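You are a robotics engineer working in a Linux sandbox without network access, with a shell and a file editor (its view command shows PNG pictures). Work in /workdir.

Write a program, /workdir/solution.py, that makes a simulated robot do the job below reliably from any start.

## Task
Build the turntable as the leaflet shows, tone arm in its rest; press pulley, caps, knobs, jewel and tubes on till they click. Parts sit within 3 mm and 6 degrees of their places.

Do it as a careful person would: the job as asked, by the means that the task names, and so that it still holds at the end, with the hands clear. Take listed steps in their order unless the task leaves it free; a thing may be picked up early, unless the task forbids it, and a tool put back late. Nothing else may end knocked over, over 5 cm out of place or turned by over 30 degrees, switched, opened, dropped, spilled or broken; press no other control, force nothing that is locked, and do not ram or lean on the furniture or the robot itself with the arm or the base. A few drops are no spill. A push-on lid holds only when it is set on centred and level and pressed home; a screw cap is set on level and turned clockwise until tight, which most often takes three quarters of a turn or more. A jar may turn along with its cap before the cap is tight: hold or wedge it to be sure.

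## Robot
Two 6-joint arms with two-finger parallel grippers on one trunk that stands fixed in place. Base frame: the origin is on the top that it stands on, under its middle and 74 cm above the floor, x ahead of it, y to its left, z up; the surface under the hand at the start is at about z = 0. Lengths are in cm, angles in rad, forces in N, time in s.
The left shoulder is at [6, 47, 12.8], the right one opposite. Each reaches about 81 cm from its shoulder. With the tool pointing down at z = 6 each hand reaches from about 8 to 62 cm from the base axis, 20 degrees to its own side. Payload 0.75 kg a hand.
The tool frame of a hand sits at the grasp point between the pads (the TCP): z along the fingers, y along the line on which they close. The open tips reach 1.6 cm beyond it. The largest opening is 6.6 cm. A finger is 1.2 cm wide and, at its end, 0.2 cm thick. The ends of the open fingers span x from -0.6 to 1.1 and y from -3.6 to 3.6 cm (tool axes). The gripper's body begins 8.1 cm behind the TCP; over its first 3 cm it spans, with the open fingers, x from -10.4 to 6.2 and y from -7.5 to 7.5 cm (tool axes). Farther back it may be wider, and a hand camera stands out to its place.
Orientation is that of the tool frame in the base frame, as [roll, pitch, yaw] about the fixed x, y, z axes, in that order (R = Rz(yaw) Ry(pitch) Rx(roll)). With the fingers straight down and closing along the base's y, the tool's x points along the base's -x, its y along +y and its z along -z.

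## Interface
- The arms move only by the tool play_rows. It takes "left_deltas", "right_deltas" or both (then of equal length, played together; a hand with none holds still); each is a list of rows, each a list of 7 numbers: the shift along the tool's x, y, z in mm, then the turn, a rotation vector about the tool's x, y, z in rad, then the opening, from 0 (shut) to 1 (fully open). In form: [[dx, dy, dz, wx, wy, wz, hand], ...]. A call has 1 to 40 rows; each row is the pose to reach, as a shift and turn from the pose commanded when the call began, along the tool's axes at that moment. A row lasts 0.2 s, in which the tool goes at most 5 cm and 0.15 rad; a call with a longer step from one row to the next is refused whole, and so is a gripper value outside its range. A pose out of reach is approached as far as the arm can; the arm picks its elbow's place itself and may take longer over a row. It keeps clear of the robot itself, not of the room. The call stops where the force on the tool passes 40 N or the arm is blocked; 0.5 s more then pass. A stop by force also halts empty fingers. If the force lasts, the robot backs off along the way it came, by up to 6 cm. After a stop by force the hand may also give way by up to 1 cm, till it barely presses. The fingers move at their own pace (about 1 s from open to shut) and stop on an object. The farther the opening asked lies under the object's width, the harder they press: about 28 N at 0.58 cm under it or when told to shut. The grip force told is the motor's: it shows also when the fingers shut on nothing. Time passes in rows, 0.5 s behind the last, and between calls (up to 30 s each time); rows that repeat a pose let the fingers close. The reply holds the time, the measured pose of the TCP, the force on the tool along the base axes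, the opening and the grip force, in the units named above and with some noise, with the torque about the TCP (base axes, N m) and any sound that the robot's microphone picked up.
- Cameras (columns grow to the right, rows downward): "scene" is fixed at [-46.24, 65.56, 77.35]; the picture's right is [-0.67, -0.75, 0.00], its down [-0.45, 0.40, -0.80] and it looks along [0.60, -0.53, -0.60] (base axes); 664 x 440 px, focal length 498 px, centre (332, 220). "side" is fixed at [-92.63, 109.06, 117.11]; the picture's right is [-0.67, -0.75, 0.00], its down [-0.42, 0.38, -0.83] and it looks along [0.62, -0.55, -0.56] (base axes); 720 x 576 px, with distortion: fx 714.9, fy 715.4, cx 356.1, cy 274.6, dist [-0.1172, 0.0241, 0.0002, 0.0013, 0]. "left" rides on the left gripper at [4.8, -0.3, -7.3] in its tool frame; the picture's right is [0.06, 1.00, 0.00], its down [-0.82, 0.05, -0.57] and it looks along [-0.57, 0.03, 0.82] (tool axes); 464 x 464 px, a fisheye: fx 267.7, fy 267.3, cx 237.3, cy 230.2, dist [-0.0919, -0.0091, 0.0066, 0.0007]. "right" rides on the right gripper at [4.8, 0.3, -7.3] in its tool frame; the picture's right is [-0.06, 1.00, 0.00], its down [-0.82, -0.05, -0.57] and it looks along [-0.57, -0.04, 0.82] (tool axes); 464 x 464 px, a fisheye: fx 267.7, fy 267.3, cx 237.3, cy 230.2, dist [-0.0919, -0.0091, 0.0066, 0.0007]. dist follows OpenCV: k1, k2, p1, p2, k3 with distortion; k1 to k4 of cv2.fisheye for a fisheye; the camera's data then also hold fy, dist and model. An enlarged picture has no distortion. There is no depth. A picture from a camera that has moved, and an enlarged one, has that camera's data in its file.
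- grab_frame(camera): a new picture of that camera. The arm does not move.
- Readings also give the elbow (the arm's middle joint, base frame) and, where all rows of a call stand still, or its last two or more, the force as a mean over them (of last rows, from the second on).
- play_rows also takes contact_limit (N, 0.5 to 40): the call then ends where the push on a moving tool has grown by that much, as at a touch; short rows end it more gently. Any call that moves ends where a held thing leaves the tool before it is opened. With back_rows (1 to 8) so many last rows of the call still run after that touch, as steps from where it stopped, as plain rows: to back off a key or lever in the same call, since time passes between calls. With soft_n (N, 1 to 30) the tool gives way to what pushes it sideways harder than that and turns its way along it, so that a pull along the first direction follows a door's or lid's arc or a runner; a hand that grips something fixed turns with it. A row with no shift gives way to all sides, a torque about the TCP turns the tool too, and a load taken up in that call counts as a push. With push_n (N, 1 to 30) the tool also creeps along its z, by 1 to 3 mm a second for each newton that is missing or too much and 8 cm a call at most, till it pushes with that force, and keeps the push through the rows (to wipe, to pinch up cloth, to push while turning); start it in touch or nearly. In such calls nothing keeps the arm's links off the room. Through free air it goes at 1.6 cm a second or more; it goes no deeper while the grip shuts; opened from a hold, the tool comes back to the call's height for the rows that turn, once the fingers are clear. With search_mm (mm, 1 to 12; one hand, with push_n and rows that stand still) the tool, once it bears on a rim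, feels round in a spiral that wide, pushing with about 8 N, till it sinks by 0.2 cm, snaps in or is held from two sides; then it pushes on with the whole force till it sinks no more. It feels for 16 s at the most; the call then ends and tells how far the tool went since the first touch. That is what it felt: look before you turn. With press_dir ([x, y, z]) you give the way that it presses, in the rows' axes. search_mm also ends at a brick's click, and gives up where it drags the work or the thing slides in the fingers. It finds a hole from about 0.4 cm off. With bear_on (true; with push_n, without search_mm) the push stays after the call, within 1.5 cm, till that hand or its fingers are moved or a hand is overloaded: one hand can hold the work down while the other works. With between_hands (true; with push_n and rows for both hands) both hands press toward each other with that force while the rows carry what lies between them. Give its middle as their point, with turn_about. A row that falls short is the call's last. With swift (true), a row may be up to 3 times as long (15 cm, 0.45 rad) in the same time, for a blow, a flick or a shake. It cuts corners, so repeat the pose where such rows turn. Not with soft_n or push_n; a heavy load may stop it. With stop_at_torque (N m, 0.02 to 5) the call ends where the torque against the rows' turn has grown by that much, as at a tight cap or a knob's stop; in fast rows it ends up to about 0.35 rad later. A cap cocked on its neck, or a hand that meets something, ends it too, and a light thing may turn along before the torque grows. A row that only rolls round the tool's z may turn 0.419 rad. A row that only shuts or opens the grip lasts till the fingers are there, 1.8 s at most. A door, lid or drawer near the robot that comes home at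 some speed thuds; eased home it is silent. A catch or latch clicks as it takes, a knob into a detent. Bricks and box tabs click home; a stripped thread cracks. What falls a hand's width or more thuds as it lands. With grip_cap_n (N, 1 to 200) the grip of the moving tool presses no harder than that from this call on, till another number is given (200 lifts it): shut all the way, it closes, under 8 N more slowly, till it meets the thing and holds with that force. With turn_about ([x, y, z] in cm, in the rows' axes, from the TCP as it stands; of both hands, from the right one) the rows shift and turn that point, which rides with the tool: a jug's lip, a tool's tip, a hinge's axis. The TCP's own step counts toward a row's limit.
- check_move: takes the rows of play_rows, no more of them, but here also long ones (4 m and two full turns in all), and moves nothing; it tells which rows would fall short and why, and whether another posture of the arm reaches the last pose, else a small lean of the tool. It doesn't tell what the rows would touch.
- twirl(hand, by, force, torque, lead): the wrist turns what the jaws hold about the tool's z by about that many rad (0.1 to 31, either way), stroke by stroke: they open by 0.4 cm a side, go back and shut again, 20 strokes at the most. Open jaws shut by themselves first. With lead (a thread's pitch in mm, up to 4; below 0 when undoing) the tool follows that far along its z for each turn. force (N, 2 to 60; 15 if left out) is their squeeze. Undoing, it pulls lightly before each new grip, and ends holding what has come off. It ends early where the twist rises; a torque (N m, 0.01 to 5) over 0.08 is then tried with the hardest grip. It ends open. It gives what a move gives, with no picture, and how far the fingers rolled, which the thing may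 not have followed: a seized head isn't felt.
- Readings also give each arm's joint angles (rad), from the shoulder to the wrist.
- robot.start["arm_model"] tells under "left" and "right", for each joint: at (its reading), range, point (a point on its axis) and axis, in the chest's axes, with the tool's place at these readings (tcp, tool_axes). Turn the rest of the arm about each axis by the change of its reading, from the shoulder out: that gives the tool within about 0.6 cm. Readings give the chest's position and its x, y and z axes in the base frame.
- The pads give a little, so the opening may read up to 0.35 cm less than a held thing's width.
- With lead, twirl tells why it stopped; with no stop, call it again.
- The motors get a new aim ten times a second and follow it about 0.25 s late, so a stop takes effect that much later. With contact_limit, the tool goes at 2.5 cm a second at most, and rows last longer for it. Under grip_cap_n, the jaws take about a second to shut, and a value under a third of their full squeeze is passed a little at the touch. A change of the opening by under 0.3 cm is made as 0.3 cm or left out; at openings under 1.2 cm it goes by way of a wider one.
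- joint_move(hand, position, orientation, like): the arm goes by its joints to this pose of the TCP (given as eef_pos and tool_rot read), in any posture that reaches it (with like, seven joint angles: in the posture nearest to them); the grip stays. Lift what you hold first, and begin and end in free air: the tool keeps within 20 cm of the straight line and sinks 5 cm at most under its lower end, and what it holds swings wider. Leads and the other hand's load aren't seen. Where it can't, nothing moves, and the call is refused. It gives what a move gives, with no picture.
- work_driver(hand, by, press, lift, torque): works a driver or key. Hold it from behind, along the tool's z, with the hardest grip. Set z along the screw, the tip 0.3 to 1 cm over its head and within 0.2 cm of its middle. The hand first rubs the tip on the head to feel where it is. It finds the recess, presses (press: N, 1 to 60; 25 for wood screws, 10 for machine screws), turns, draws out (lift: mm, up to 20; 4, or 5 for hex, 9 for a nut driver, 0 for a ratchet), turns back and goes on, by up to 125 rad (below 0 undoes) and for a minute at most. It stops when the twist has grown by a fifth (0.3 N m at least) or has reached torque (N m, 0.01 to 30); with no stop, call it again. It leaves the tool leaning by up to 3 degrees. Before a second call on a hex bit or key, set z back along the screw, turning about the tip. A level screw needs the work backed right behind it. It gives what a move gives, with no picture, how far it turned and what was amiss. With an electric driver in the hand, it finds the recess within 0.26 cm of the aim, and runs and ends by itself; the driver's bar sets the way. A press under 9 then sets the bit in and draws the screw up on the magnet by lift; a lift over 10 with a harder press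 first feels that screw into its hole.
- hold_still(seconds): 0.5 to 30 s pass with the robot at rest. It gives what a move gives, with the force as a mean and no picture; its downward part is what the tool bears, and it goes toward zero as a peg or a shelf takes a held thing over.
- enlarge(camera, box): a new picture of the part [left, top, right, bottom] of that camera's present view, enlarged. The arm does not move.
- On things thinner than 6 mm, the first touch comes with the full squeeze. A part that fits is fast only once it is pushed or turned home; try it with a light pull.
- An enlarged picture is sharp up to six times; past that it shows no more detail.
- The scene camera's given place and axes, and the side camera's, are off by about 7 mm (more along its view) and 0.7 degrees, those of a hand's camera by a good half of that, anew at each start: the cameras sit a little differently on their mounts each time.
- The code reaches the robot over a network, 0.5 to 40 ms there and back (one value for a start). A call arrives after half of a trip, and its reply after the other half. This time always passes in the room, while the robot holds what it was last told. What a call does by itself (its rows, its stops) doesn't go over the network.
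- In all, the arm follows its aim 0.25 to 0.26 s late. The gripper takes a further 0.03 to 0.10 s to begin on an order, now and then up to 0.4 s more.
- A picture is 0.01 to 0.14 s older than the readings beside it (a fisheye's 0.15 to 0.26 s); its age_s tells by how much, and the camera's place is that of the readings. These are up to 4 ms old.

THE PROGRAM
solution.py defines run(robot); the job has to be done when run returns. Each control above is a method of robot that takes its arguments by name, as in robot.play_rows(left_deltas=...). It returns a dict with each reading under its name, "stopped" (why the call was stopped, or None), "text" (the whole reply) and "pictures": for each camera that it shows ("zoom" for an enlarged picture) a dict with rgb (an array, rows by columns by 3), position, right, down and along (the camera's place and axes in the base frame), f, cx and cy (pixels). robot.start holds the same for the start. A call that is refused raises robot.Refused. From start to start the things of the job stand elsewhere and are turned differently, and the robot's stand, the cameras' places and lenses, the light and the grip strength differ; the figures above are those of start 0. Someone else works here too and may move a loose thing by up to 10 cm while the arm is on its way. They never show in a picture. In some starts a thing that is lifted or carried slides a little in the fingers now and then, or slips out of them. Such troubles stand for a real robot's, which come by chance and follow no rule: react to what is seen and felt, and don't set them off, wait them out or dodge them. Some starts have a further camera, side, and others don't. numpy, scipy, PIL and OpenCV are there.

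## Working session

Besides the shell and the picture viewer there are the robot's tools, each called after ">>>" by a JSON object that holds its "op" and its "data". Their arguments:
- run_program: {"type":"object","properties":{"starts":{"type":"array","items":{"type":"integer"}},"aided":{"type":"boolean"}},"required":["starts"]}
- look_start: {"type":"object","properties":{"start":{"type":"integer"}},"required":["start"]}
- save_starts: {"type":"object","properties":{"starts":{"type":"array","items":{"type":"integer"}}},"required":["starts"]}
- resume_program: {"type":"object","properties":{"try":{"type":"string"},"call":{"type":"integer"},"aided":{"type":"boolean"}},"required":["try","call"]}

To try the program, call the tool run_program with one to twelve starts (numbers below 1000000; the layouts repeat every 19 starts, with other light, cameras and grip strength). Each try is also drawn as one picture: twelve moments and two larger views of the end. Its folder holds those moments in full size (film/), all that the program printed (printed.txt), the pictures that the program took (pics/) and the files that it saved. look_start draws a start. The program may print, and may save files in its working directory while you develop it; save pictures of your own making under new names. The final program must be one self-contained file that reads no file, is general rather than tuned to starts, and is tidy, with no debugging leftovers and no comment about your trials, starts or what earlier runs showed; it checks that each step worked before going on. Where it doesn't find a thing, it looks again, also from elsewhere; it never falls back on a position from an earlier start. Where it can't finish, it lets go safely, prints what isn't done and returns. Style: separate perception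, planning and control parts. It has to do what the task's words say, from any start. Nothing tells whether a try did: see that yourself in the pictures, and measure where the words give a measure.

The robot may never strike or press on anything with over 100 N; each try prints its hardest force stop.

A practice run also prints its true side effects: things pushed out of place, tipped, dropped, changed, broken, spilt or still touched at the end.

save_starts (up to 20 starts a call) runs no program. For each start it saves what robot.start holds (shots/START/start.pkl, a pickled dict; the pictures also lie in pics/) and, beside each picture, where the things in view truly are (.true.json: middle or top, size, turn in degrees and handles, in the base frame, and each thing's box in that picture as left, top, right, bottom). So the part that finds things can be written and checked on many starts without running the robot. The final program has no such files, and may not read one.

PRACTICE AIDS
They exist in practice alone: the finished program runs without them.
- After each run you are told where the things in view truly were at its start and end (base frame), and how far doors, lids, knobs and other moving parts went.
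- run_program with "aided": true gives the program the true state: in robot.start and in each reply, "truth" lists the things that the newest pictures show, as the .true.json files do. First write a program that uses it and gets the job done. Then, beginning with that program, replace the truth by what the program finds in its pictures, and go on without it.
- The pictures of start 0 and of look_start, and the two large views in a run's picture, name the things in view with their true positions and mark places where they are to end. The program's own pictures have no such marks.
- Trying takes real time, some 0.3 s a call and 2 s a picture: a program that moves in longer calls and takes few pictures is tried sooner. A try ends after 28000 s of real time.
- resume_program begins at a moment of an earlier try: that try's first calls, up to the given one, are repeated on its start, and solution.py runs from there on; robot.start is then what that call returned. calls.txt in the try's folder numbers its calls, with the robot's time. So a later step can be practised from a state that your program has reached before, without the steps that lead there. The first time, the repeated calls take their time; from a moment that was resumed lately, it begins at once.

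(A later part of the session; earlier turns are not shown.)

```bash
cd /workdir && cat src/50_routes* src/55_moves*
```

```text
# =============================================================================
# Planning: clearance, routes and viewpoints
# =============================================================================

CRUISE_GAP = 2.0      # kept from everything between two places
LOWEST_CRUISE = 7.0   # of the empty hand above the table, which clears any part that is not where it was seen
LONGEST_REACH = 59.6  # from the shoulder to the wrist


class Hull:
    """What moves with the tool, in its frame: the fingers, the hand's body and any load."""

    BODY_POINTS = np.concatenate([solid.surface(1.5) for solid in HAND_BODY])
    GUARDED_BODY = np.concatenate([solid.edges(None, 1.0)[0] for solid in HAND_BODY[::2]])     # what the robot watches

    def __init__(self, opening, load=()):
        self.near = fingers(round(opening, 1)) + list(load)
        self.points = np.concatenate([self.BODY_POINTS] + [solid.surface(0.6) for solid in self.near])
        self.guarded = np.concatenate([self.GUARDED_BODY] + [solid.corners for solid in self.near[:4]])
        self.loaded = bool(load)


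def nearest(solids, points, most):
    """The least distance of the points from the solids, if that is less than `most`."""
    for solid in solids:
        close = points[((points - solid.centre) ** 2).sum(1) < (solid.extent + max(most, 0.0)) ** 2]
        if len(close):
            most = min(most, solid.distance(close).min())
    return most


class Obstacles:
    """All that one arm must keep clear of. Gaps are counted from the nearest that is safe for each kind of thing."""

    FOOTING = 0.3     # the fingertips may come this much nearer to what they reach down to

    def __init__(self, side, world, without=None):
        things = world.things(without)
        self.side, self.table = side, world.table
        self.points = np.concatenate([np.zeros((0, 3))] + [solid.surface(0.3) for solid in things if solid.slim])
        self.broad = moved([solid for solid in things if not solid.slim] + BASE_PLATES, pose(-self.FOOTING * UP))
        self.furniture = world.furniture() + other_arm(side)

    def from_walls(self, points):
        (_, back), (right, left) = self.table
        return min(back - points[:, 0].max(), left - points[:, 1].max(), points[:, 1].min() - right)

    def gap(self, q, hull, most=CRUISE_GAP):
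        """The clearance of the arm at these joint angles, up to `most`."""
        _, joints, T = joint_frames(self.side, q)
        hand = apply(T, hull.points)
        knee = SHOULDER[self.side] + 30.0 * rot_z(q[0]) @ rot_y(q[1])[:, 2]
        links = np.array([knee, *np.linspace(joints[2], joints[3], 6)])
        most = min(most, hand[:, 2].min() + self.FOOTING, self.from_walls(hand) - 1.0, self.from_walls(links) - 2.5)
        most = min(most, base_margin(self.side, apply(T, hull.guarded)) + 0.7)
        most = nearest(self.furniture, hand, most + 0.8) - 0.8
        most = nearest(self.furniture + self.broad, links, most + 4.0) - 4.0
        most = nearest(self.broad, hand, most)
        points = apply(inverse(T), self.points[np.abs(self.points - T[:3, 3]).max(1) < 24])
        most = nearest(hull.near, points, most)
        return nearest(HAND_BODY, points, most + 0.5) - 0.5


def straight(side, start, end, step=1.0):
    """Joint angles along a straight move of the tool, without its start."""
    whole = difference(end, start)
    count = max(1, math.ceil(np.linalg.norm(whole[:3]) / step), math.ceil(np.linalg.norm(whole[3:]) / 0.05))
    return [joints_for(side, nudged(start, whole * k / count)) for k in range(1, count + 1)]


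def raised(side, T, height, widest=math.inf):
    """T brought up to this height. It slants away from the arm's base if that is near, and is drawn in as far as
    the arm's length or `widest` asks."""
    rise, away = max(height - T[2, 3], 0.0), (T[:3, 3] - SHOULDER[side]) * [1, 1, 0]
    edgewise = unit(np.cross(T[:3, 1], UP))
    slant = np.clip(min(0.7 * rise, 2 * (15.0 - np.linalg.norm(away))), 0.0, 4.0) * (T[2, 3] < 10.0)
    T = shifted(T, UP * rise + edgewise * (edgewise @ unit(away)) * slant)
    wrist = T[:3, 3] - WRIST_TO_TOOL * T[:3, 2] - SHOULDER[side]
    out = math.hypot(wrist[0], wrist[1])
    allowed = min(out, widest, math.sqrt(max(LONGEST_REACH ** 2 - wrist[2] ** 2, 1.0)))
    return shifted(T, wrist * [1, 1, 0] * (allowed / out - 1))


def rising(side, T, height):
    """Joint angles from T up to this height."""
    knee = raised(side, T, min(height, T[2, 3] + 5.0))
    return [joints_for(side, T)] + straight(side, T, knee) + straight(side, knee, raised(side, T, height))


def route(obstacles, start, goal, hull):
    """Joint angles from `start` straight up, across at the least height that is clear, and straight down to `goal`."""
    side = obstacles.side
    ends = tool_pose(side, start), tool_pose(side, goal)
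    lowest = min(T[2, 3] for T in ends)
    if not hull.loaded and np.linalg.norm((ends[0] - ends[1])[:2, 3]) > 3.0:
        lowest = max(lowest, *(T[2, 3] - apply(T, hull.points)[:, 2].min() + LOWEST_CRUISE for T in ends))
    options = [(height, widest) for widest in (math.inf, 42.0, 30.0) for height in np.arange(lowest, 36.0, 2.0)]
    options.sort(key=lambda option: option[0] + max(60.0 - option[1], 0.0) / 3)
    best = (-math.inf, None)
    for height, widest in options:
        rises = [rising(side, T, height) for T in ends]
        turns = [joints_for(side, raised(side, T, height, widest)) for T in ends]
        corners = [rises[0][-1], *turns, rises[1][-1]]
        across = [q for a, b in zip(corners, corners[1:]) for q in swing(side, a, b)]
        if not all(within_limits(q, 0.1) for q in turns):
            continue
        least = CRUISE_GAP
        for q in across[::-2] + [corners[0]]:
            least = obstacles.gap(q, hull, least)
            if least <= best[0]:
                break
        else:
            best = least, rises[0] + across + rises[1][::-1]
            if least > CRUISE_GAP - 1e-6:
                break
    return best[1] if best[0] > 0.2 else None


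def swing(side, start, end):
    """Joint angles from `start` (left out) to `end`, all joints moving evenly."""
    count = math.ceil(np.abs((end - start) * [40, 40, 30, 14, 14, 8]).max() + 1e-9)
    return list(np.linspace(start, end, count + 1)[1:])


def paced(side, path, speed=3.6):
    """The path in rows of at most `speed` cm that start and end gently."""
    poses = [tool_pose(side, q) for q in path]
    steps = [difference(b, a) for a, b in zip(poses, poses[1:])]
    along = np.cumsum([0.0] + [max(np.linalg.norm(step[:3]), 31 * np.linalg.norm(step[3:])) for step in steps])
    first, last, step = [0.0], [along[-1]], speed / 8
    while last[-1] - first[-1] > 2 * step:
        last.append(last[-1] - step)
        first.append(first[-1] + step)
        step = min(step * 1.8, speed)
    if last[-1] - first[-1] > step:
        first.append((first[-1] + last[-1]) / 2)
    return list(np.stack([np.interp(first[1:] + last[::-1], along, angles) for angles in np.transpose(path)], 1))


def parking(side):
    heading = -0.15 if side == "left" else 0.15
    return joints_for(side, hand_down(SHOULDER[side] * [1, 1, 0] + rot_z(heading) @ [25.0, 0.0, 27.0], heading))


def other_arm(side):
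    """The solids of the other arm, which is parked while this one works."""
    other = SIDES[side == "left"]
    return whole_arm(other, parking(other))


def viewpoints(obstacles, camera, target, distances, leans=(-0.25, 0.0, 0.2, 0.4, 0.6), rolls=(0, 90, -90, 160, -160)):
    """Joint angles at which the hand's camera has `target` in the clear part of its picture, with lean and roll."""
    side, hull = obstacles.side, Hull(FULL_OPENING)
    for distance, lean, roll in itertools.product(distances, leans, rolls):
        turn = hand_down(target, heading_to(side, target), lean)[:3, :3] @ rot_z(math.radians(roll))
        q = joints_for(side, pose(target - turn @ (camera[:3, 3] + distance * unit(np.array([-0.15, 0.0, 1.0]))), turn))
        if within_limits(q) and q[2] < 2.55 and obstacles.gap(q, hull) > CRUISE_GAP - 1e-6:
            yield q, lean, roll


class Coverage:
    """How badly each place on the table still needs to be looked at."""

    def __init__(self, world, about=None):
        self.world = world
        self.cells = level_grid(((2.0, 72.0), TABLE_AREA[1]), 2.0, 1.0)
        if about is None:
            self.need = np.where(inside(self.cells, ((0.0, 62.0), (-66.0, 72.0))), 1.0, 0.1)
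        else:
            self.need = 0.003 + np.exp(-((self.cells - about)[..., :2] ** 2).sum(-1) / 300)
        self.tried = []

    def open_need(self):
        flat = self.cells.reshape(-1, 3)
        taken = np.min([solid.distance(flat - 0.7 * UP) for solid in self.world.furniture() + BASE_PLATES
                        + self.world.things()], 0) < 0.0
        return self.need * ~taken.reshape(self.need.shape) * inside(self.cells, self.world.table, 3.0)

    def quality(self, view, q, solids):
        """How well each cell would show to the camera of `view` at these joint angles, 0 to 1."""
        camera = tool_pose(view.side, q) @ view.model.camera
        to_eye = camera[:3, 3] - self.cells
        worth = np.clip(4 * unit(to_eye)[..., 2] - 2.3, 0, 1) * np.clip((66 - np.linalg.norm(to_eye, axis=-1)) / 15, 0, 1)
        worth *= view.sample(~widened(~view.clear, 12), self.cells, camera) * view.picture.shows(
            apply(inverse(camera), self.cells), 14.0)
        worth[worth > 0] *= ~hidden_by(solids, camera[:3, 3], self.cells[worth > 0] - 0.9 * UP)
        return worth

    def best_view(self, views, obstacles, scenery):
        """The arm and joint angles for the next look. The arguments hold, by arm, any view of its camera,
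        its obstacles and the solids that may stand in its camera's way."""
        need = self.open_need()
        target = self.cells[np.unravel_index(np.argmax(cv2.GaussianBlur(need, (0, 0), 3)), need.shape)]
        options = []
        for side in SIDES:
            for q, _, _ in viewpoints(obstacles[side], views[side].model.camera, target, (40.0, 28.0)):
                seen_before = sum(side == other and np.abs(q - past).max() < 0.3 for other, past in self.tried)
                options.append(((need * self.quality(views[side], q, scenery[side])).sum() / 4 ** seen_before, side, q))
        self.need *= 1 - 0.3 * np.exp(-((self.cells - target) ** 2).sum(-1) / 100)
        return max(options, key=lambda option: option[0])[1:] if options else None

    def strike(self, view, solids, unknown):
        """Takes off what the view has shown, but for the places of the spots that are still unknown."""
        q = view.model.true_joints(view.read)
        self.tried.append((view.side, q))
        self.need *= 1 - 0.97 * self.quality(view, q, solids)
        for spot in unknown:
            close = np.linalg.norm(self.cells - spot.point, axis=-1) < 3.0
            self.need[close] = np.maximum(self.need[close], 3.0 / len(self.tried))


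# =============================================================================
# Planning: how to hold a part, and by which moves to bring it to its seat
# =============================================================================

CLEARANCE = 1.1     # by which the fingers are opened wider than a part
AMPLE = 0.5         # clearance about the hand that leaves no worry
SLIGHT_TILTS = (0, 12, -12, 20, -20, 30, -30, 40, -40)
STEEP_TILTS = tuple(sign * tilt for tilt in (35, 45, 50, 58, 75, 90, 105, 125, 135, 145, 165, 180) for sign in (1, -1))


@dataclass(frozen=True)
class Grip:
    """A way of holding a part: the arm, the place on the part, and the hand's tilt from its axis (degrees)."""
    side: str
    hold: Hold
    tilt: int

    @property
    def opening(self):
        return min(self.hold.width + CLEARANCE, FULL_OPENING)

    def tool(self, kind):
        """The tool's pose in the part's frame."""
        hold, tilt = self.hold, math.radians(self.tilt)
        overhang = 0.3 * abs(math.cos(tilt)) + 0.5 * abs(math.sin(tilt))
        height = max(hold.height + 0.3, min(hold.height, 0.2) + overhang)
        if abs(self.tilt) > 110:
            height = min(height, kind.height - 0.2 - overhang)
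        return hand_down((0.0, hold.along, height), math.radians(hold.spin), tilt) @ pose(-PINCH)


@dataclass(frozen=True)
class Poke(Grip):
    """The shut fingertips poised over a part's top, with their lower corner near its axis."""
    POISE = 0.7
    opening = 0.0

    def tool(self, kind):
        tip = np.array([TIP_X + 0.37 * np.sign(self.tilt), 0.0, TIP_Z])
        return hand_down(UP * (kind.height + self.POISE), 0.0, math.radians(self.tilt)) @ pose(-tip)


@dataclass
class Stance:
    """The tool's pose for a grip on a part that rests somewhere, and how awkward that is."""
    tool: np.ndarray
    gap: float
    cost: float
    confirmed: bool = False


class Station:
    """A pose in which a part rests, to be taken from or brought to. `rise` is the straight way above it."""

    def __init__(self, part, rise, obstacles):
        self.kind, self.pose, self.rise, self.obstacles = part.kind, part.pose, rise, obstacles
        self._stances = {}

    def stance(self, grip):
        """The best stance for this grip, or None."""
        if grip not in self._stances:
            self._stances[grip] = self.find_stances(grip)
        return next(iter(self._stances[grip]), None)

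    def confirm(self, grip, in_reach):
        """Strikes off the best stances for a grip till the robot allows one. Returns whether the first stands."""
        stances, first = self._stances[grip], self.stance(grip)
        while stances and not stances[0].confirmed:
            stances[0].confirmed = in_reach(grip.side, stances[0].tool, grip.opening)
            if not stances[0].confirmed:
                stances.pop(0)
        return first.confirmed

    def find_stances(self, grip):
        kind, side, held = self.kind, grip.side, grip.tool(self.kind)
        options = []
        for turn in np.arange(kind.turns or 24) * 2 * math.pi / (kind.turns or 24):
            tool = self.pose @ pose(rotation=rot_z(turn)) @ held
            if abs(tool[2, 1]) < 0.28 and tool[2, 2] < -0.5:
                q, above = joints_for(side, tool), joints_for(side, shifted(tool, UP * self.rise))
                if within_limits(q) and within_limits(above) and np.abs(q - above).max() < 1.0:
                    leaning = 2 * math.acos(min(1.0, -tool[2, 2])) ** 2 + 10 * tool[2, 1] ** 2
                    options.append((posture_cost(q) + leaning, tool))
        hull, obstacles, stances = Hull(grip.opening), self.obstacles[side], []
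        for cost, tool in sorted(options, key=lambda option: option[0]):
            gap = 1.0
            for height in (0.0, 1.5, 3.5, 6.0, 9.0):
                if gap > 0.2:
                    gap = obstacles.gap(joints_for(side, raised(side, tool, tool[2, 3] + height)), hull, gap)
            if gap > 0.2:
                stances.append(Stance(tool, gap, cost + 1.5 * (1.0 - gap) ** 3))
            if len(stances) >= 6 and min(stance.cost for stance in stances) <= cost:
                break
        return sorted(stances, key=lambda stance: stance.cost)[:8]


def posture_cost(q):
    """Small for joints that are well within their limits, an elbow that is bent and a hand that is not rolled far."""
    margin = np.minimum(q - JOINT_LOW, JOINT_HIGH - q)
    return float(3 * (np.maximum(0.3 - margin, 0) ** 2).sum() + 6 * max(0.98 - q[2], 0.0) ** 2 + 0.02 * q[5] ** 2)


@dataclass
class Move:
    """One pick and place. `seat` is None if the part is only put down to be taken anew."""
    part: Part
    grip: Grip
    pick: np.ndarray      # the tool's poses
    place: np.ndarray
    seat: Seat
    cost: float           # of this move and those that must follow


Link = collections.namedtuple("Link", "cost grip start end")


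class Planner:
    """Finds the cheapest chain of moves that brings a part to its seat, by way of free places if need be.

    `in_reach` tells whether the robot allows a tool pose; `failures` counts the vain attempts with each grip.
    """

    MOVE_COST = 1.0

    def __init__(self, world, part, in_reach, failures):
        self.world, self.part, self.kind = world, part, part.kind
        self.in_reach, self.failures = in_reach, failures
        self.obstacles = {side: Obstacles(side, world, part) for side in SIDES}
        self.start = Station(part, 1.5, self.obstacles)
        self.levels = (0.0, DECK_HEIGHT)
        self.upright = part.pose[2, 2] > 0.7
        tilts = SLIGHT_TILTS + (() if self.upright else STEEP_TILTS)
        self.grips = [Grip(side, hold, tilt) for tilt in tilts for side in SIDES for hold in self.kind.holds]

    def room_to_take(self):
        """The best clearance with which the part can be taken, up to what is ample."""
        room = 0.0
        for grip in self.grips:
            if room < AMPLE and self.start.stance(grip) and self.start.confirm(grip, self.in_reach):
                room = max(room, min(self.start.stance(grip).gap, AMPLE))
        return room

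    def best_poke(self):
        """The best way to press the part down from above, and the tool's pose poised for it; or None."""
        pokes = [Poke(side, None, tilt) for tilt in SLIGHT_TILTS for side in SIDES]
        while pokes := [poke for poke in pokes if self.start.stance(poke)]:
            poke = min(pokes, key=lambda poke: self.start.stance(poke).cost + 0.5 * self.failures[poke])
            if self.start.confirm(poke, self.in_reach):
                return poke, self.start.stance(poke).tool
        return None

    def move_aside(self, now, seat):
        """A move that can be made in the world `now`, and leaves the part where it can be taken in this one."""
        self.start = Station(self.part, 1.5, {side: Obstacles(side, now, self.part) for side in SIDES})
        self.levels = (0.0,)
        return self.first_move(seat, direct=False)

    def first_move(self, seat, direct=True):
        goal = Station(Part(self.kind, self.world.plinth @ seat.pose), seat.mouth - seat.height + 1.0, self.obstacles)
        while chain := self.cheapest_chain(self.start, goal, direct):
            if all(station.confirm(link.grip, self.in_reach) for link in chain for station in (link.start, link.end)):
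                _, grip, start, end = chain[0]
                return Move(self.part, grip, start.stance(grip).tool, end.stance(grip).tool,
                            seat if end is goal else None, sum(link.cost for link in chain))
        return None

    def cheapest_chain(self, start, goal, direct):
        best, least, visited = None, 30.0, set()
        queue = [(0.0, start, [])]
        while queue:
            queue.sort(key=lambda entry: entry[0])
            spent, here, chain = queue.pop(0)
            if (direct or chain) and (last := self.link(here, goal, least - spent, fitting=True)):
                best, least = chain + [last], spent + last.cost
            if least - spent > 2 * self.MOVE_COST + (0.0 if self.upright else 2.0):
                for stop in self.free_stations:
                    if stop not in visited and (step := self.link(here, stop, least - spent - self.MOVE_COST)):
                        visited.add(stop)
                        queue.append((spent + step.cost, stop, chain + [step]))
        return best

    def link(self, start, end, limit, fitting=False):
        """The cheapest single move between two stations that costs less than `limit`, or None."""
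        best = None
        for grip in self.grips:
            cost = self.MOVE_COST + 0.3 * self.failures[grip]
            if grip.hold.along:
                cost += math.inf if fitting else 0.6
            if fitting and self.kind is TUBE and grip.tilt < 0:     # the camera would see the glass end on
                cost += 0.6
            leaning = sum(2 * math.radians(grip.tilt if at.pose[2, 2] > 0 else 180 - abs(grip.tilt)) ** 2
                          for at in (start, end) if abs(at.pose[2, 2]) > 0.7)
            if cost + leaning < limit and start.stance(grip) and end.stance(grip):
                cost += start.stance(grip).cost + end.stance(grip).cost
                if cost < limit:
                    limit, best = cost, Link(cost, grip, start, end)
        return best

    def free_stations(self):
        """Free places for the part, in each useful posture."""
        headings = [rot_z(k * math.pi / 3) for k in range(6)]
        rotations = headings if self.kind.turns else [UPRIGHT]
        if not self.upright:
            rotations = rotations + [heading @ LYING for heading in headings]
        return [Station(Part(self.kind, at), 1.5, self.obstacles)
                for at in free_poses(self.world, self.part, rotations, self.levels)]


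def free_poses(world, part, rotations, levels):
    """For each rotation a few roomy poses of the part: handy for the one arm, for the other, or for both."""
    solids = world.things(part)[1:] + world.furniture() + BASE_PLATES
    grids = np.array([level_grid(((4.0, 60.0), (-56.0, 56.0)), 1.0, level) for level in levels])
    beyond_deck = world.beyond_deck(grids)
    room = np.where(grids[..., 2] > 1.0, 0.5 - beyond_deck, beyond_deck - 0.5)
    for solid, height in itertools.product(solids, (-0.1, 0.5, 2.0, 4.0)):
        room = np.minimum(room, solid.distance(grids + UP * height))
    away = np.array([np.linalg.norm((grids - SHOULDER[side])[..., :2], axis=-1) for side in SIDES])
    cramped = np.maximum(18.0 - np.linalg.norm(grids[..., :2], axis=-1), 0.0)
    for rotation in rotations:
        footprint = np.zeros((25, 25), np.uint8)
        footprint[tuple(np.round((part.kind.points - part.kind.centre) @ rotation[:2].T).astype(int).T + 12)] = 1
        spare = np.array([cv2.erode(layer, footprint, borderValue=0.0) for layer in room])
        for awkward in (np.abs(away - 38).max(0), *np.abs(away - 38)):
            cost = np.where(spare > 1.8, 0.25 * np.maximum(awkward, 8) + 0.5 * cramped - np.minimum(spare, 6.0), np.inf)
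            for _ in range(3):
                if np.isfinite(cost.min()):
                    place = grids[np.unravel_index(np.argmin(cost), cost.shape)]
                    cost[np.linalg.norm(grids - place, axis=-1) < 7] = np.inf
                    yield resting(part.kind, rotation, place)


def next_move(world, seat, in_reach, failures):
    """The next move towards filling a seat, or None. Parts that would be hemmed in later are moved aside first."""
    for part in world.loose:
        if not part.stays_in_reach:
            room = Planner(world.when_due(part.kind, True)[0], part, in_reach, failures).room_to_take()
            part.stays_in_reach = room >= AMPLE or (room > 0 and room + 0.2 > Planner(
                world, part, in_reach, failures).room_to_take())
        if not part.stays_in_reach and part.kind is not seat.kind:
            later, its_seat = world.when_due(part.kind, False)
            if move := Planner(later, part, in_reach, failures).move_aside(world, its_seat):
                return move
    parts = [part for part in world.loose if part.kind is seat.kind]
    moves = [Planner(world, part, in_reach, failures).first_move(seat) for part in parts]
    return min(filter(None, moves), key=lambda move: (move.part.stays_in_reach, move.cost), default=None)


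class Approach:
    """The straight way down of a held part to the pose `at`, turned as little as can be from how it is held now."""

    def __init__(self, at, load, tool):
        now, turns = (tool @ load.pose)[:3, :3], load.kind.turns
        options = [at[:3, :3] @ rot_z(2 * math.pi * k / turns) for k in range(turns)]
        options = options or [turn_between(now[:, 2], at[:3, 2]) @ now]
        self.home = pose(at[:3, 3], max(options, key=lambda rotation: np.trace(rotation @ now.T)))
        self.held = load.pose

    def tool(self, height):
        """The tool's pose with the part so high above its home."""
        return shifted(self.home, UP * height) @ inverse(self.held)

    def foot(self, tool):
        return (tool @ self.held)[:3, 3]

    def height(self, tool):
        return self.foot(tool)[2] - self.home[2, 3]
```

```bash
cd /workdir && cat src/60_control* src/65_rig* src/70_scout*
```

```text
# =============================================================================
# Control: driving one arm
# =============================================================================

# How far (degrees) a joint's aim must lead it to move it forward or backward, and the same per N m of load.
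LEAD_FORWARD = np.radians([[0.28, 0.08, -0.15, 0.14, 0.2, 0.37], [0.0, -0.055, 0.0, -0.9, -1.0, 0.0]])
LEAD_BACKWARD = np.radians([[-0.28, -0.31, -1.13, -0.14, -0.08, -0.37], [0.0, -0.18, 0.0, -0.9, -1.0, 0.0]])
JOINT_TOLERANCE = np.radians([0.05, 0.05, 0.07, 0.1, 0.1, 0.25])
TRIM_LIMIT = np.radians([0.4, 0.7, 0.7, 1.2, 0.8, 1.0])


class Trouble(Exception):
    """Something did not go as planned, and is worth another attempt."""


class Defeat(Exception):
    """The job cannot go on."""


def bridged(side, start, end):
    """Joint angles from `start` (left out) to `end` in steps that a row can make."""
    step = difference(tool_pose(side, end), tool_pose(side, start))
    if np.linalg.norm(step[:3]) < 4.7 and np.linalg.norm(step[3:]) < 0.14:
        return [end]
    return bridged(side, start, (start + end) / 2) + bridged(side, (start + end) / 2, end)


class Arm:
    """Drives an arm by its joints, making up for their friction and sag. Poses given and returned are true ones."""

    def __init__(self, robot, side, model):
        self.robot, self.side, self.model = robot, side, model
        self.aim = None
        self.aim_known = False
        self.jaws = 1.0
        self.load = None         # the part that the fingers should hold, with its pose in the tool's frame
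        self.load_width = 0.0
        self.clicked = False
        self.trim = np.zeros((2, 6))
        self.note(robot.start)

    def note(self, reply):
        self.read = joints_for(self.side, read_pose(reply, self.side))
        self.opening = reply[f"{self.side}_opening"]
        self.force = np.linalg.norm(reply[f"{self.side}_contact_force"])
        self.clicked |= any(sound in reply["text"].partition("heard:")[2] for sound in ("snap", "click"))

    @property
    def joints(self):
        return self.model.true_joints(self.read)

    @property
    def pose(self):
        return tool_pose(self.side, self.joints)

    @property
    def holds(self):
        return self.load is not None and abs(self.opening + 0.1 - self.load_width) < 0.35

    def lead(self, q, forward):
        load = gravity_load(self.side, q)
        return np.where(forward, LEAD_FORWARD[0] + LEAD_FORWARD[1] * load + self.trim[0],
                        LEAD_BACKWARD[0] + LEAD_BACKWARD[1] * load + self.trim[1])

    def send(self, control, **arguments):
        try:
            reply = control(**arguments)
        except self.robot.Refused as refusal:
            raise Trouble(f"the {self.side} arm refused a move ({refusal})") from refusal
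        self.note(reply)
        return reply

    def jump(self, q):
        """Goes to these joint readings in the robot's own way, which also makes the arm's aim known."""
        T = tool_pose(self.side, q)
        flip = -1.0 if self.side == "left" else 1.0
        like = [flip * q[0], q[1], 0.0, q[2], flip * q[3], q[4], flip * q[5]]
        self.send(self.robot.joint_move, hand=self.side, position=T[:3, 3].tolist(), like=np.array(like).tolist(),
                  orientation=Rotation.from_matrix(T[:3, :3]).as_euler("xyz").tolist())
        self.aim, self.aim_known = q.copy(), True

    def rows_to(self, aims):
        back = inverse(tool_pose(self.side, self.aim))
        steps = [back @ tool_pose(self.side, aim) for aim in aims]
        return [(10 * step[:3, 3]).tolist() + rotvec(step[:3, :3]).tolist() + [self.jaws] for step in steps]

    def play(self, aims):
        aims = [q for a, b in zip([self.aim, *aims], aims) for q in bridged(self.side, a, b)]
        for first in range(0, len(aims), 40):
            batch = aims[first:first + 40]
            reply = self.send(self.robot.play_rows, **{f"{self.side}_deltas": self.rows_to(batch)})
            self.aim = batch[-1]
            if reply["stopped"]:
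                self.aim, self.aim_known = self.read.copy(), False
            if self.load and not self.holds:
                raise Trouble(f"the {self.side} hand does not hold the part")
            if reply["stopped"]:
                raise Trouble(f"the {self.side} arm was stopped")

    def follow(self, path, rest=1, free=True):
        """Runs through true joint angles, a row each. In `free` air, what the joints miss trims their leads."""
        at, aim, aims = self.read, self.aim, []
        way = np.zeros(6, int)
        for q in map(self.model.read_joints, path):
            moves, forward = np.abs(q - at) > JOINT_TOLERANCE, q > at
            aim, at = np.where(moves, q + self.lead(q, forward), aim), np.where(moves, q, at)
            way = np.where(moves, np.where(forward, 1, -1), way)
            aims.append(aim)
        self.play(aims + [aim] * rest)
        if free and self.aim_known and self.read[2] > 0.75:
            miss = np.clip(at - self.read, -TRIM_LIMIT, TRIM_LIMIT)
            self.trim = np.clip(self.trim + 0.45 * miss * [way > 0, way < 0], -TRIM_LIMIT, TRIM_LIMIT)

    def reach(self, *poses, speed=2.0, **options):
        """Takes the tool through these poses in straight lines."""
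        poses = [self.pose, *poses]
        path = [self.joints] + [q for a, b in zip(poses, poses[1:]) for q in straight(self.side, a, b)]
        self.follow(paced(self.side, path, speed), **options)

    def settle(self, goal, aside, along):
        """Corrects the tool till it is near enough to the goal, sideways and in height."""
        for _ in range(4):
            miss = difference(goal, self.pose)
            if np.linalg.norm(miss[:2]) < aside and abs(miss[2]) < along and abs(miss[5]) < 0.012:
                break
            self.follow([joints_for(self.side, goal)])

    def press(self, tool, point, force, wiggle=0.0):
        """Pushes straight down at a point, with the tool drawn towards a pose. A side force may circle meanwhile."""
        q = self.model.read_joints(joints_for(self.side, tool))
        sinking = joints_for(self.side, shifted(tool, -0.5 * UP)) > joints_for(self.side, tool)
        pushes = [-force * UP]
        if wiggle:
            pushes += [rot_z(k * math.pi / 3) @ [wiggle, 0.0, -force] for k in range(7)] + pushes
        aims = [q + self.lead(q, sinking) + wind_up(self.side, self.joints, push, point) for push in pushes]
        self.play(self.ramp(aims[0]) + aims)

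    def relax(self):
        """Takes the load off the joints, leaving the tool where it is."""
        self.play(self.ramp(self.read + (self.lead(self.read, True) + self.lead(self.read, False)) / 2))

    def ramp(self, aim):
        return list(np.linspace(self.aim, aim, 2 + int(np.abs(aim - self.aim).max() / 0.03))[1:])

    def set_jaws(self, opening):
        self.jaws, self.load = opening / FULL_OPENING, None
        self.play([self.aim])

    def grasp(self, load, width):
        """Shuts the fingers and checks that they have met something of this width."""
        self.set_jaws(0.0)
        self.load, self.load_width = load, width
        self.play([self.aim])


class Rig:
    """Both arms with their cameras. One arm works at a time, while the other is parked."""

    def __init__(self, robot, world):
        self.robot, self.world = robot, world
        start = robot.start
        self.models = {side: ArmModel(side, inverse(read_pose(start, side)) @ camera_pose(start["pictures"][side]))
                       for side in SIDES}
        self.arms = {side: Arm(robot, side, self.models[side]) for side in SIDES}
        self.working = None
        self.answers = {}      # what the robot has said about reaching poses

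    def begin(self):
        for side in sorted(SIDES, key=lambda side: -abs(self.arms[side].pose[1, 3])):
            self.arms[side].jump(parking(side))

    def listen(self):
        for arm in self.arms.values():
            arm.clicked = False

    @property
    def clicked(self):
        """Whether there has been a click since the robot began to listen."""
        return any(arm.clicked for arm in self.arms.values())

    def obstacles(self, side, without=None):
        return Obstacles(side, self.world, without)

    def scenery(self, side, without=None):
        """The known solids that may stand in the way of this arm's camera."""
        return self.world.furniture() + BASE_PLATES + self.world.things(without) + other_arm(side)

    def use(self, side):
        """Parks any other arm that has been working, and returns this one."""
        if self.working not in (None, side):
            self.travel(self.working, parking(self.working))
        self.working = side
        return self.arms.get(side)

    def in_reach(self, side, tool, opening):
        """Whether the robot lets the tool go there; near its own body it is asked."""
        arm, q, hull = self.arms[side], joints_for(side, tool), Hull(opening)
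        if (q[2] < 2.72 and base_margin(side, apply(tool, hull.guarded)) > 2.5
                and nearest(MAST, apply(tool, hull.points), 2.0) >= 2.0):
            return True
        key = side, *np.round(q, 3), opening
        if key not in self.answers:
            descent = rising(side, tool, 16.0)[::-1]
            path = [*np.linspace(arm.joints, parking(side), 10)[1:], *np.linspace(parking(side), descent[0], 12)[1:],
                    *descent[1:]]
            rows = [row[:6] + [opening / FULL_OPENING] for row in arm.rows_to([arm.model.read_joints(q) for q in path])]
            try:
                answer = self.robot.check_move(**{f"{side}_deltas": rows})["text"]
                self.answers[key] = "reaches the last pose" not in answer
            except self.robot.Refused:
                return base_margin(side, apply(tool, hull.guarded)) > 0.5
        return self.answers[key]

    def travel(self, side, goal):
        arm = self.use(side)
        if not arm.aim_known:
            arm.reach(raised(side, arm.pose, max(arm.pose[2, 3] + 3.0, 16.0)))
            arm.jump(arm.read)
        hull = Hull(max(arm.opening, arm.jaws * FULL_OPENING), arm.load.solids if arm.load else ())
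        path = route(self.obstacles(side), arm.joints, goal, hull)
        if path is None:
            raise Trouble(f"no clear way for the {side} arm")
        arm.follow(paced(side, path), rest=2)
        if np.linalg.norm(difference(arm.pose, tool_pose(side, goal))[:3]) > 0.8:
            arm.jump(arm.aim)
            arm.follow([goal], rest=2)

    def look(self, side):
        arm = self.arms[side]
        picture = Picture(self.robot.grab_frame(camera=side)["pictures"][side])
        return View(arm.model, arm.read, arm.opening, picture)

    def zoom(self, view, point, radius):
        """An enlarged picture of a ball about a point of the base frame. The arm must not have moved since the view."""
        local = apply(inverse(view.camera), point)
        size = view.picture.size[0]
        half = np.clip(1.1 * radius * view.picture.scale(local), size / 12, size / 2)
        middle = np.clip(view.picture.project(local), half, size - half)
        box = np.round([*(middle - half), *(middle + half)]).astype(int).tolist()
        return Picture(self.robot.enlarge(camera=view.side, box=box)["pictures"]["zoom"])


# =============================================================================
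# Control: looking round
# =============================================================================

SURE = 0.52     # the score from which a sighting is believed


def believable(fit):
    return fit.support > 0.4 and fit.count > 150


class Scout:
    """Moves the cameras about to find the plinth, calibrate the arms and find the parts."""

    def __init__(self, rig):
        self.rig, self.world = rig, rig.world
        self.calibration = Calibration(rig.models)
        self.last_view = {}

    def look_from(self, side, q):
        self.rig.arms[side].jaws = 1.0
        self.rig.travel(side, q)
        view = self.last_view[side] = self.rig.look(side)
        return view

    def find_plinth(self):
        """Looks over the middle of the table till the plinth shows. Returns that view and the fit."""
        for (x, y), side in itertools.product(((27, 0), (24, 12), (24, -12), (38, 0), (30, 25), (30, -25)), SIDES):
            options = viewpoints(self.rig.obstacles(side), self.rig.models[side].camera, np.array([x, y, DECK_HEIGHT]),
                                 (40.0,), (0.4, 0.6, 0.2, 0.8), (0,))
            for q, _, _ in itertools.islice(options, 1):
                view = self.look_from(side, q)
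                fit = discover_plinth(view, self.world.turntable())
                if believable(fit):
                    self.world.plinth = on_table(view.camera @ fit.pose)
                    return view, fit
        raise Defeat("the plinth is not to be found")

    def check_plinth(self, view, screens):
        """Notes where the plinth now stands, if this view from high above shows it."""
        solids = self.world.turntable()
        fit = max(sight_plinth(view, solids, self.world.plinth, 11.0, screens), discover_plinth(view, solids),
                  key=lambda fit: fit.support)
        if believable(fit):
            self.world.plinth = on_table(view.camera @ fit.pose)

    def calibrate(self):
        """Looks at the plinth in several postures of each arm, and maps the table from the same views."""
        view, fit = self.find_plinth()
        views = [view]
        self.learn(view, fit)
        for side in sorted(SIDES, key=lambda side: side != view.side):
            good = 0
            for q in self.postures_to_calibrate(side):
                view = self.look_from(side, q)
                views.append(view)
                if not good:
                    self.calibration.add_fingers(side, sight_fingers(view, [view.picture]))
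                fit = sight_plinth(view, PLINTH, self.world.plinth, 2.0 if good > 1 else 6.0)
                if believable(fit):
                    self.learn(view, fit)
                    good += 1
                if good == 5:
                    break
            if good < 3:
                raise Defeat(f"the {side} camera does not make out the plinth")
        map_table(self.world, views)
        return views

    def learn(self, view, fit):
        self.calibration.add_plinth(view.side, view.read, fit)
        self.world.plinth = self.calibration.solve(self.world.plinth)

    def postures_to_calibrate(self, side):
        """Yields joint angles that show the plinth, each as unlike those before as can be."""
        options = [q for q, _, _ in viewpoints(self.rig.obstacles(side), self.rig.models[side].camera,
                                               self.world.plinth[:3, 3], (26.0, 36.0), (0.0, 0.2, 0.4, 0.6, 0.8),
                                               (0, 75, -75, 150, -150))]
        taken = []
        for _ in range(min(9, len(options))):
            taken.append(max(options, key=lambda q: min([np.linalg.norm((q - past) * [2, 2, 2, 1, 2, 0.6]) for past in taken]
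                                                        or [-abs(q[5]) - q[1]])))
            yield taken[-1]

    def search(self, wanted, coverage, looks, views=None):
        """Looks over the table till no part of the wanted kinds is missing. Returns whether that came about.
        If earlier `views` are given, the table is mapped further, too."""
        rig = self.rig
        for _ in range(looks):
            choice = coverage.best_view(self.last_view, {side: rig.obstacles(side) for side in SIDES},
                                        {side: rig.scenery(side) for side in SIDES})
            if choice is not None:
                view = self.look_from(*choice)
                unknown = self.examine(view, tumbled=views is None or len(coverage.tried) > 8)
                coverage.strike(view, self.in_view(view), unknown)
                if views is not None:
                    views.append(view)
                    map_table(self.world, views)
            if not set(wanted) & set(self.world.missing()):
                return True
        return False

    def survey(self):
        """Calibrates the arms and finds the parts of the kit."""
        views = self.calibrate()
        self.search(KINDS, Coverage(self.world), 24, views)

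    def find_again(self, kind, about):
        """Looks for a part that was last known near `about`: nearby first, then on the deck, then everywhere."""
        coverage = Coverage(self.world, about)
        over_deck = self.world.beyond_deck(about) < 0.0
        return (self.search([kind], coverage, 1 if over_deck else 2) or self.search_deck(kind, about, 0)
                or self.search([kind], coverage, 8) or self.search_deck(kind, about, 1)
                or self.search([kind], Coverage(self.world), 16) or self.search_deck(kind, about, 2))

    def look_at(self, point, distance, choice=0):
        """A view of a point from above; each `choice` takes it from another side. None if there is no such view."""
        options = [(side, q) for side in SIDES for q, _, _ in viewpoints(
            self.rig.obstacles(side), self.rig.models[side].camera, point, (distance,), (0.0, 0.3, 0.6), (0, 90, -90))]
        if not options:
            return None
        options.sort(key=lambda option: posture_cost(option[1]) + (option[0] != self.rig.working))
        eyes = np.array([(tool_pose(side, q) @ self.rig.models[side].camera)[:3, 3] for side, q in options])
        taken = [0]
        for _ in range(choice):
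            taken.append(np.argmax(np.linalg.norm(eyes[:, None] - eyes[taken], axis=2).min(1)))
        return self.look_from(*options[taken[-1]])

    def close_looks(self, part):
        """Yields views of a part's place from three sides, each with an enlarged picture of it."""
        for choice in range(3):
            if view := self.look_at(part.centre, 20.0, choice):
                yield view, self.rig.zoom(view, part.centre, part.kind.extent + 2.0)

    def search_deck(self, kind, about, choice):
        """Goes over the deck and the platter piece by piece. Returns whether the part is found."""
        tiles = apply(self.world.plinth, self.world.tiles())
        while len(tiles):
            first = tiles[np.argmin(np.linalg.norm(tiles - about, axis=1))]
            near = np.linalg.norm(tiles - first, axis=1) < 13.0
            group, tiles = tiles[near], tiles[~near]
            view, sightings = self.look_at(group.mean(0), 30.0, choice), []
            for tile in group if view else ():
                closeup = Closeup(view, self.rig.zoom(view, tile, 5.0 + kind.extent), self.in_view(view))
                sightings += closeup.recognise([kind], tile, 5.0, tile[2], tumbled=True)
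            if self.believe(sightings):
                return True
        return False

    def in_view(self, view, without=None):
        return self.rig.scenery(view.side, without) + arm_links(view.side, view.model.true_joints(view.read))[:2]

    def examine(self, view, tumbled):
        """Enlarges what the view shows besides the known things. Returns the spots that remain unknown."""
        for part in absent_parts(view, self.world, lambda part: self.in_view(view, part)):
            self.world.loose.remove(part)
        unknown = []
        while True:
            spots = [spot for spot in unexplained_spots(view, self.world, self.in_view(view))
                     if all(np.linalg.norm(spot.point - other.point) > 1.0 for other in unknown)]
            worthwhile = [spot for spot in spots if unit(view.camera[:3, 3] - spot.point)[2] > 0.72]
            if not worthwhile or not self.world.missing():
                return unknown + spots
            spot = min(worthwhile, key=lambda spot: (not spot.whole, np.linalg.norm(spot.point - view.camera[:3, 3])))
            if not self.identify(view, spot, tumbled):
                unknown.append(spot)

    def identify(self, view, spot, tumbled):
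        closeup = Closeup(view, self.rig.zoom(view, spot.point, spot.radius + 2.5), self.in_view(view))
        kinds = [kind for kind in KINDS if kind.extent < 2.2 * spot.radius + (1.0 if spot.whole else 2.5)]
        fallen = [kind for kind in kinds if tumbled and kind in self.world.missing()]
        reach = min(spot.radius + 1.0, 5.0)
        return self.believe(closeup.recognise([kind for kind in kinds if kind not in fallen], spot.point, reach)
                            + closeup.recognise(fallen, spot.point, reach, tumbled=True))

    def believe(self, sightings):
        """Enters the best sighting if it is sure. Returns whether that told anything new."""
        possible = [sighting for sighting in sightings if self.world.has_room_for(sighting.part)]
        best = max(possible, key=lambda sighting: sighting.score, default=None)
        return best is not None and best.score > SURE and self.world.take_note(best.part)
```

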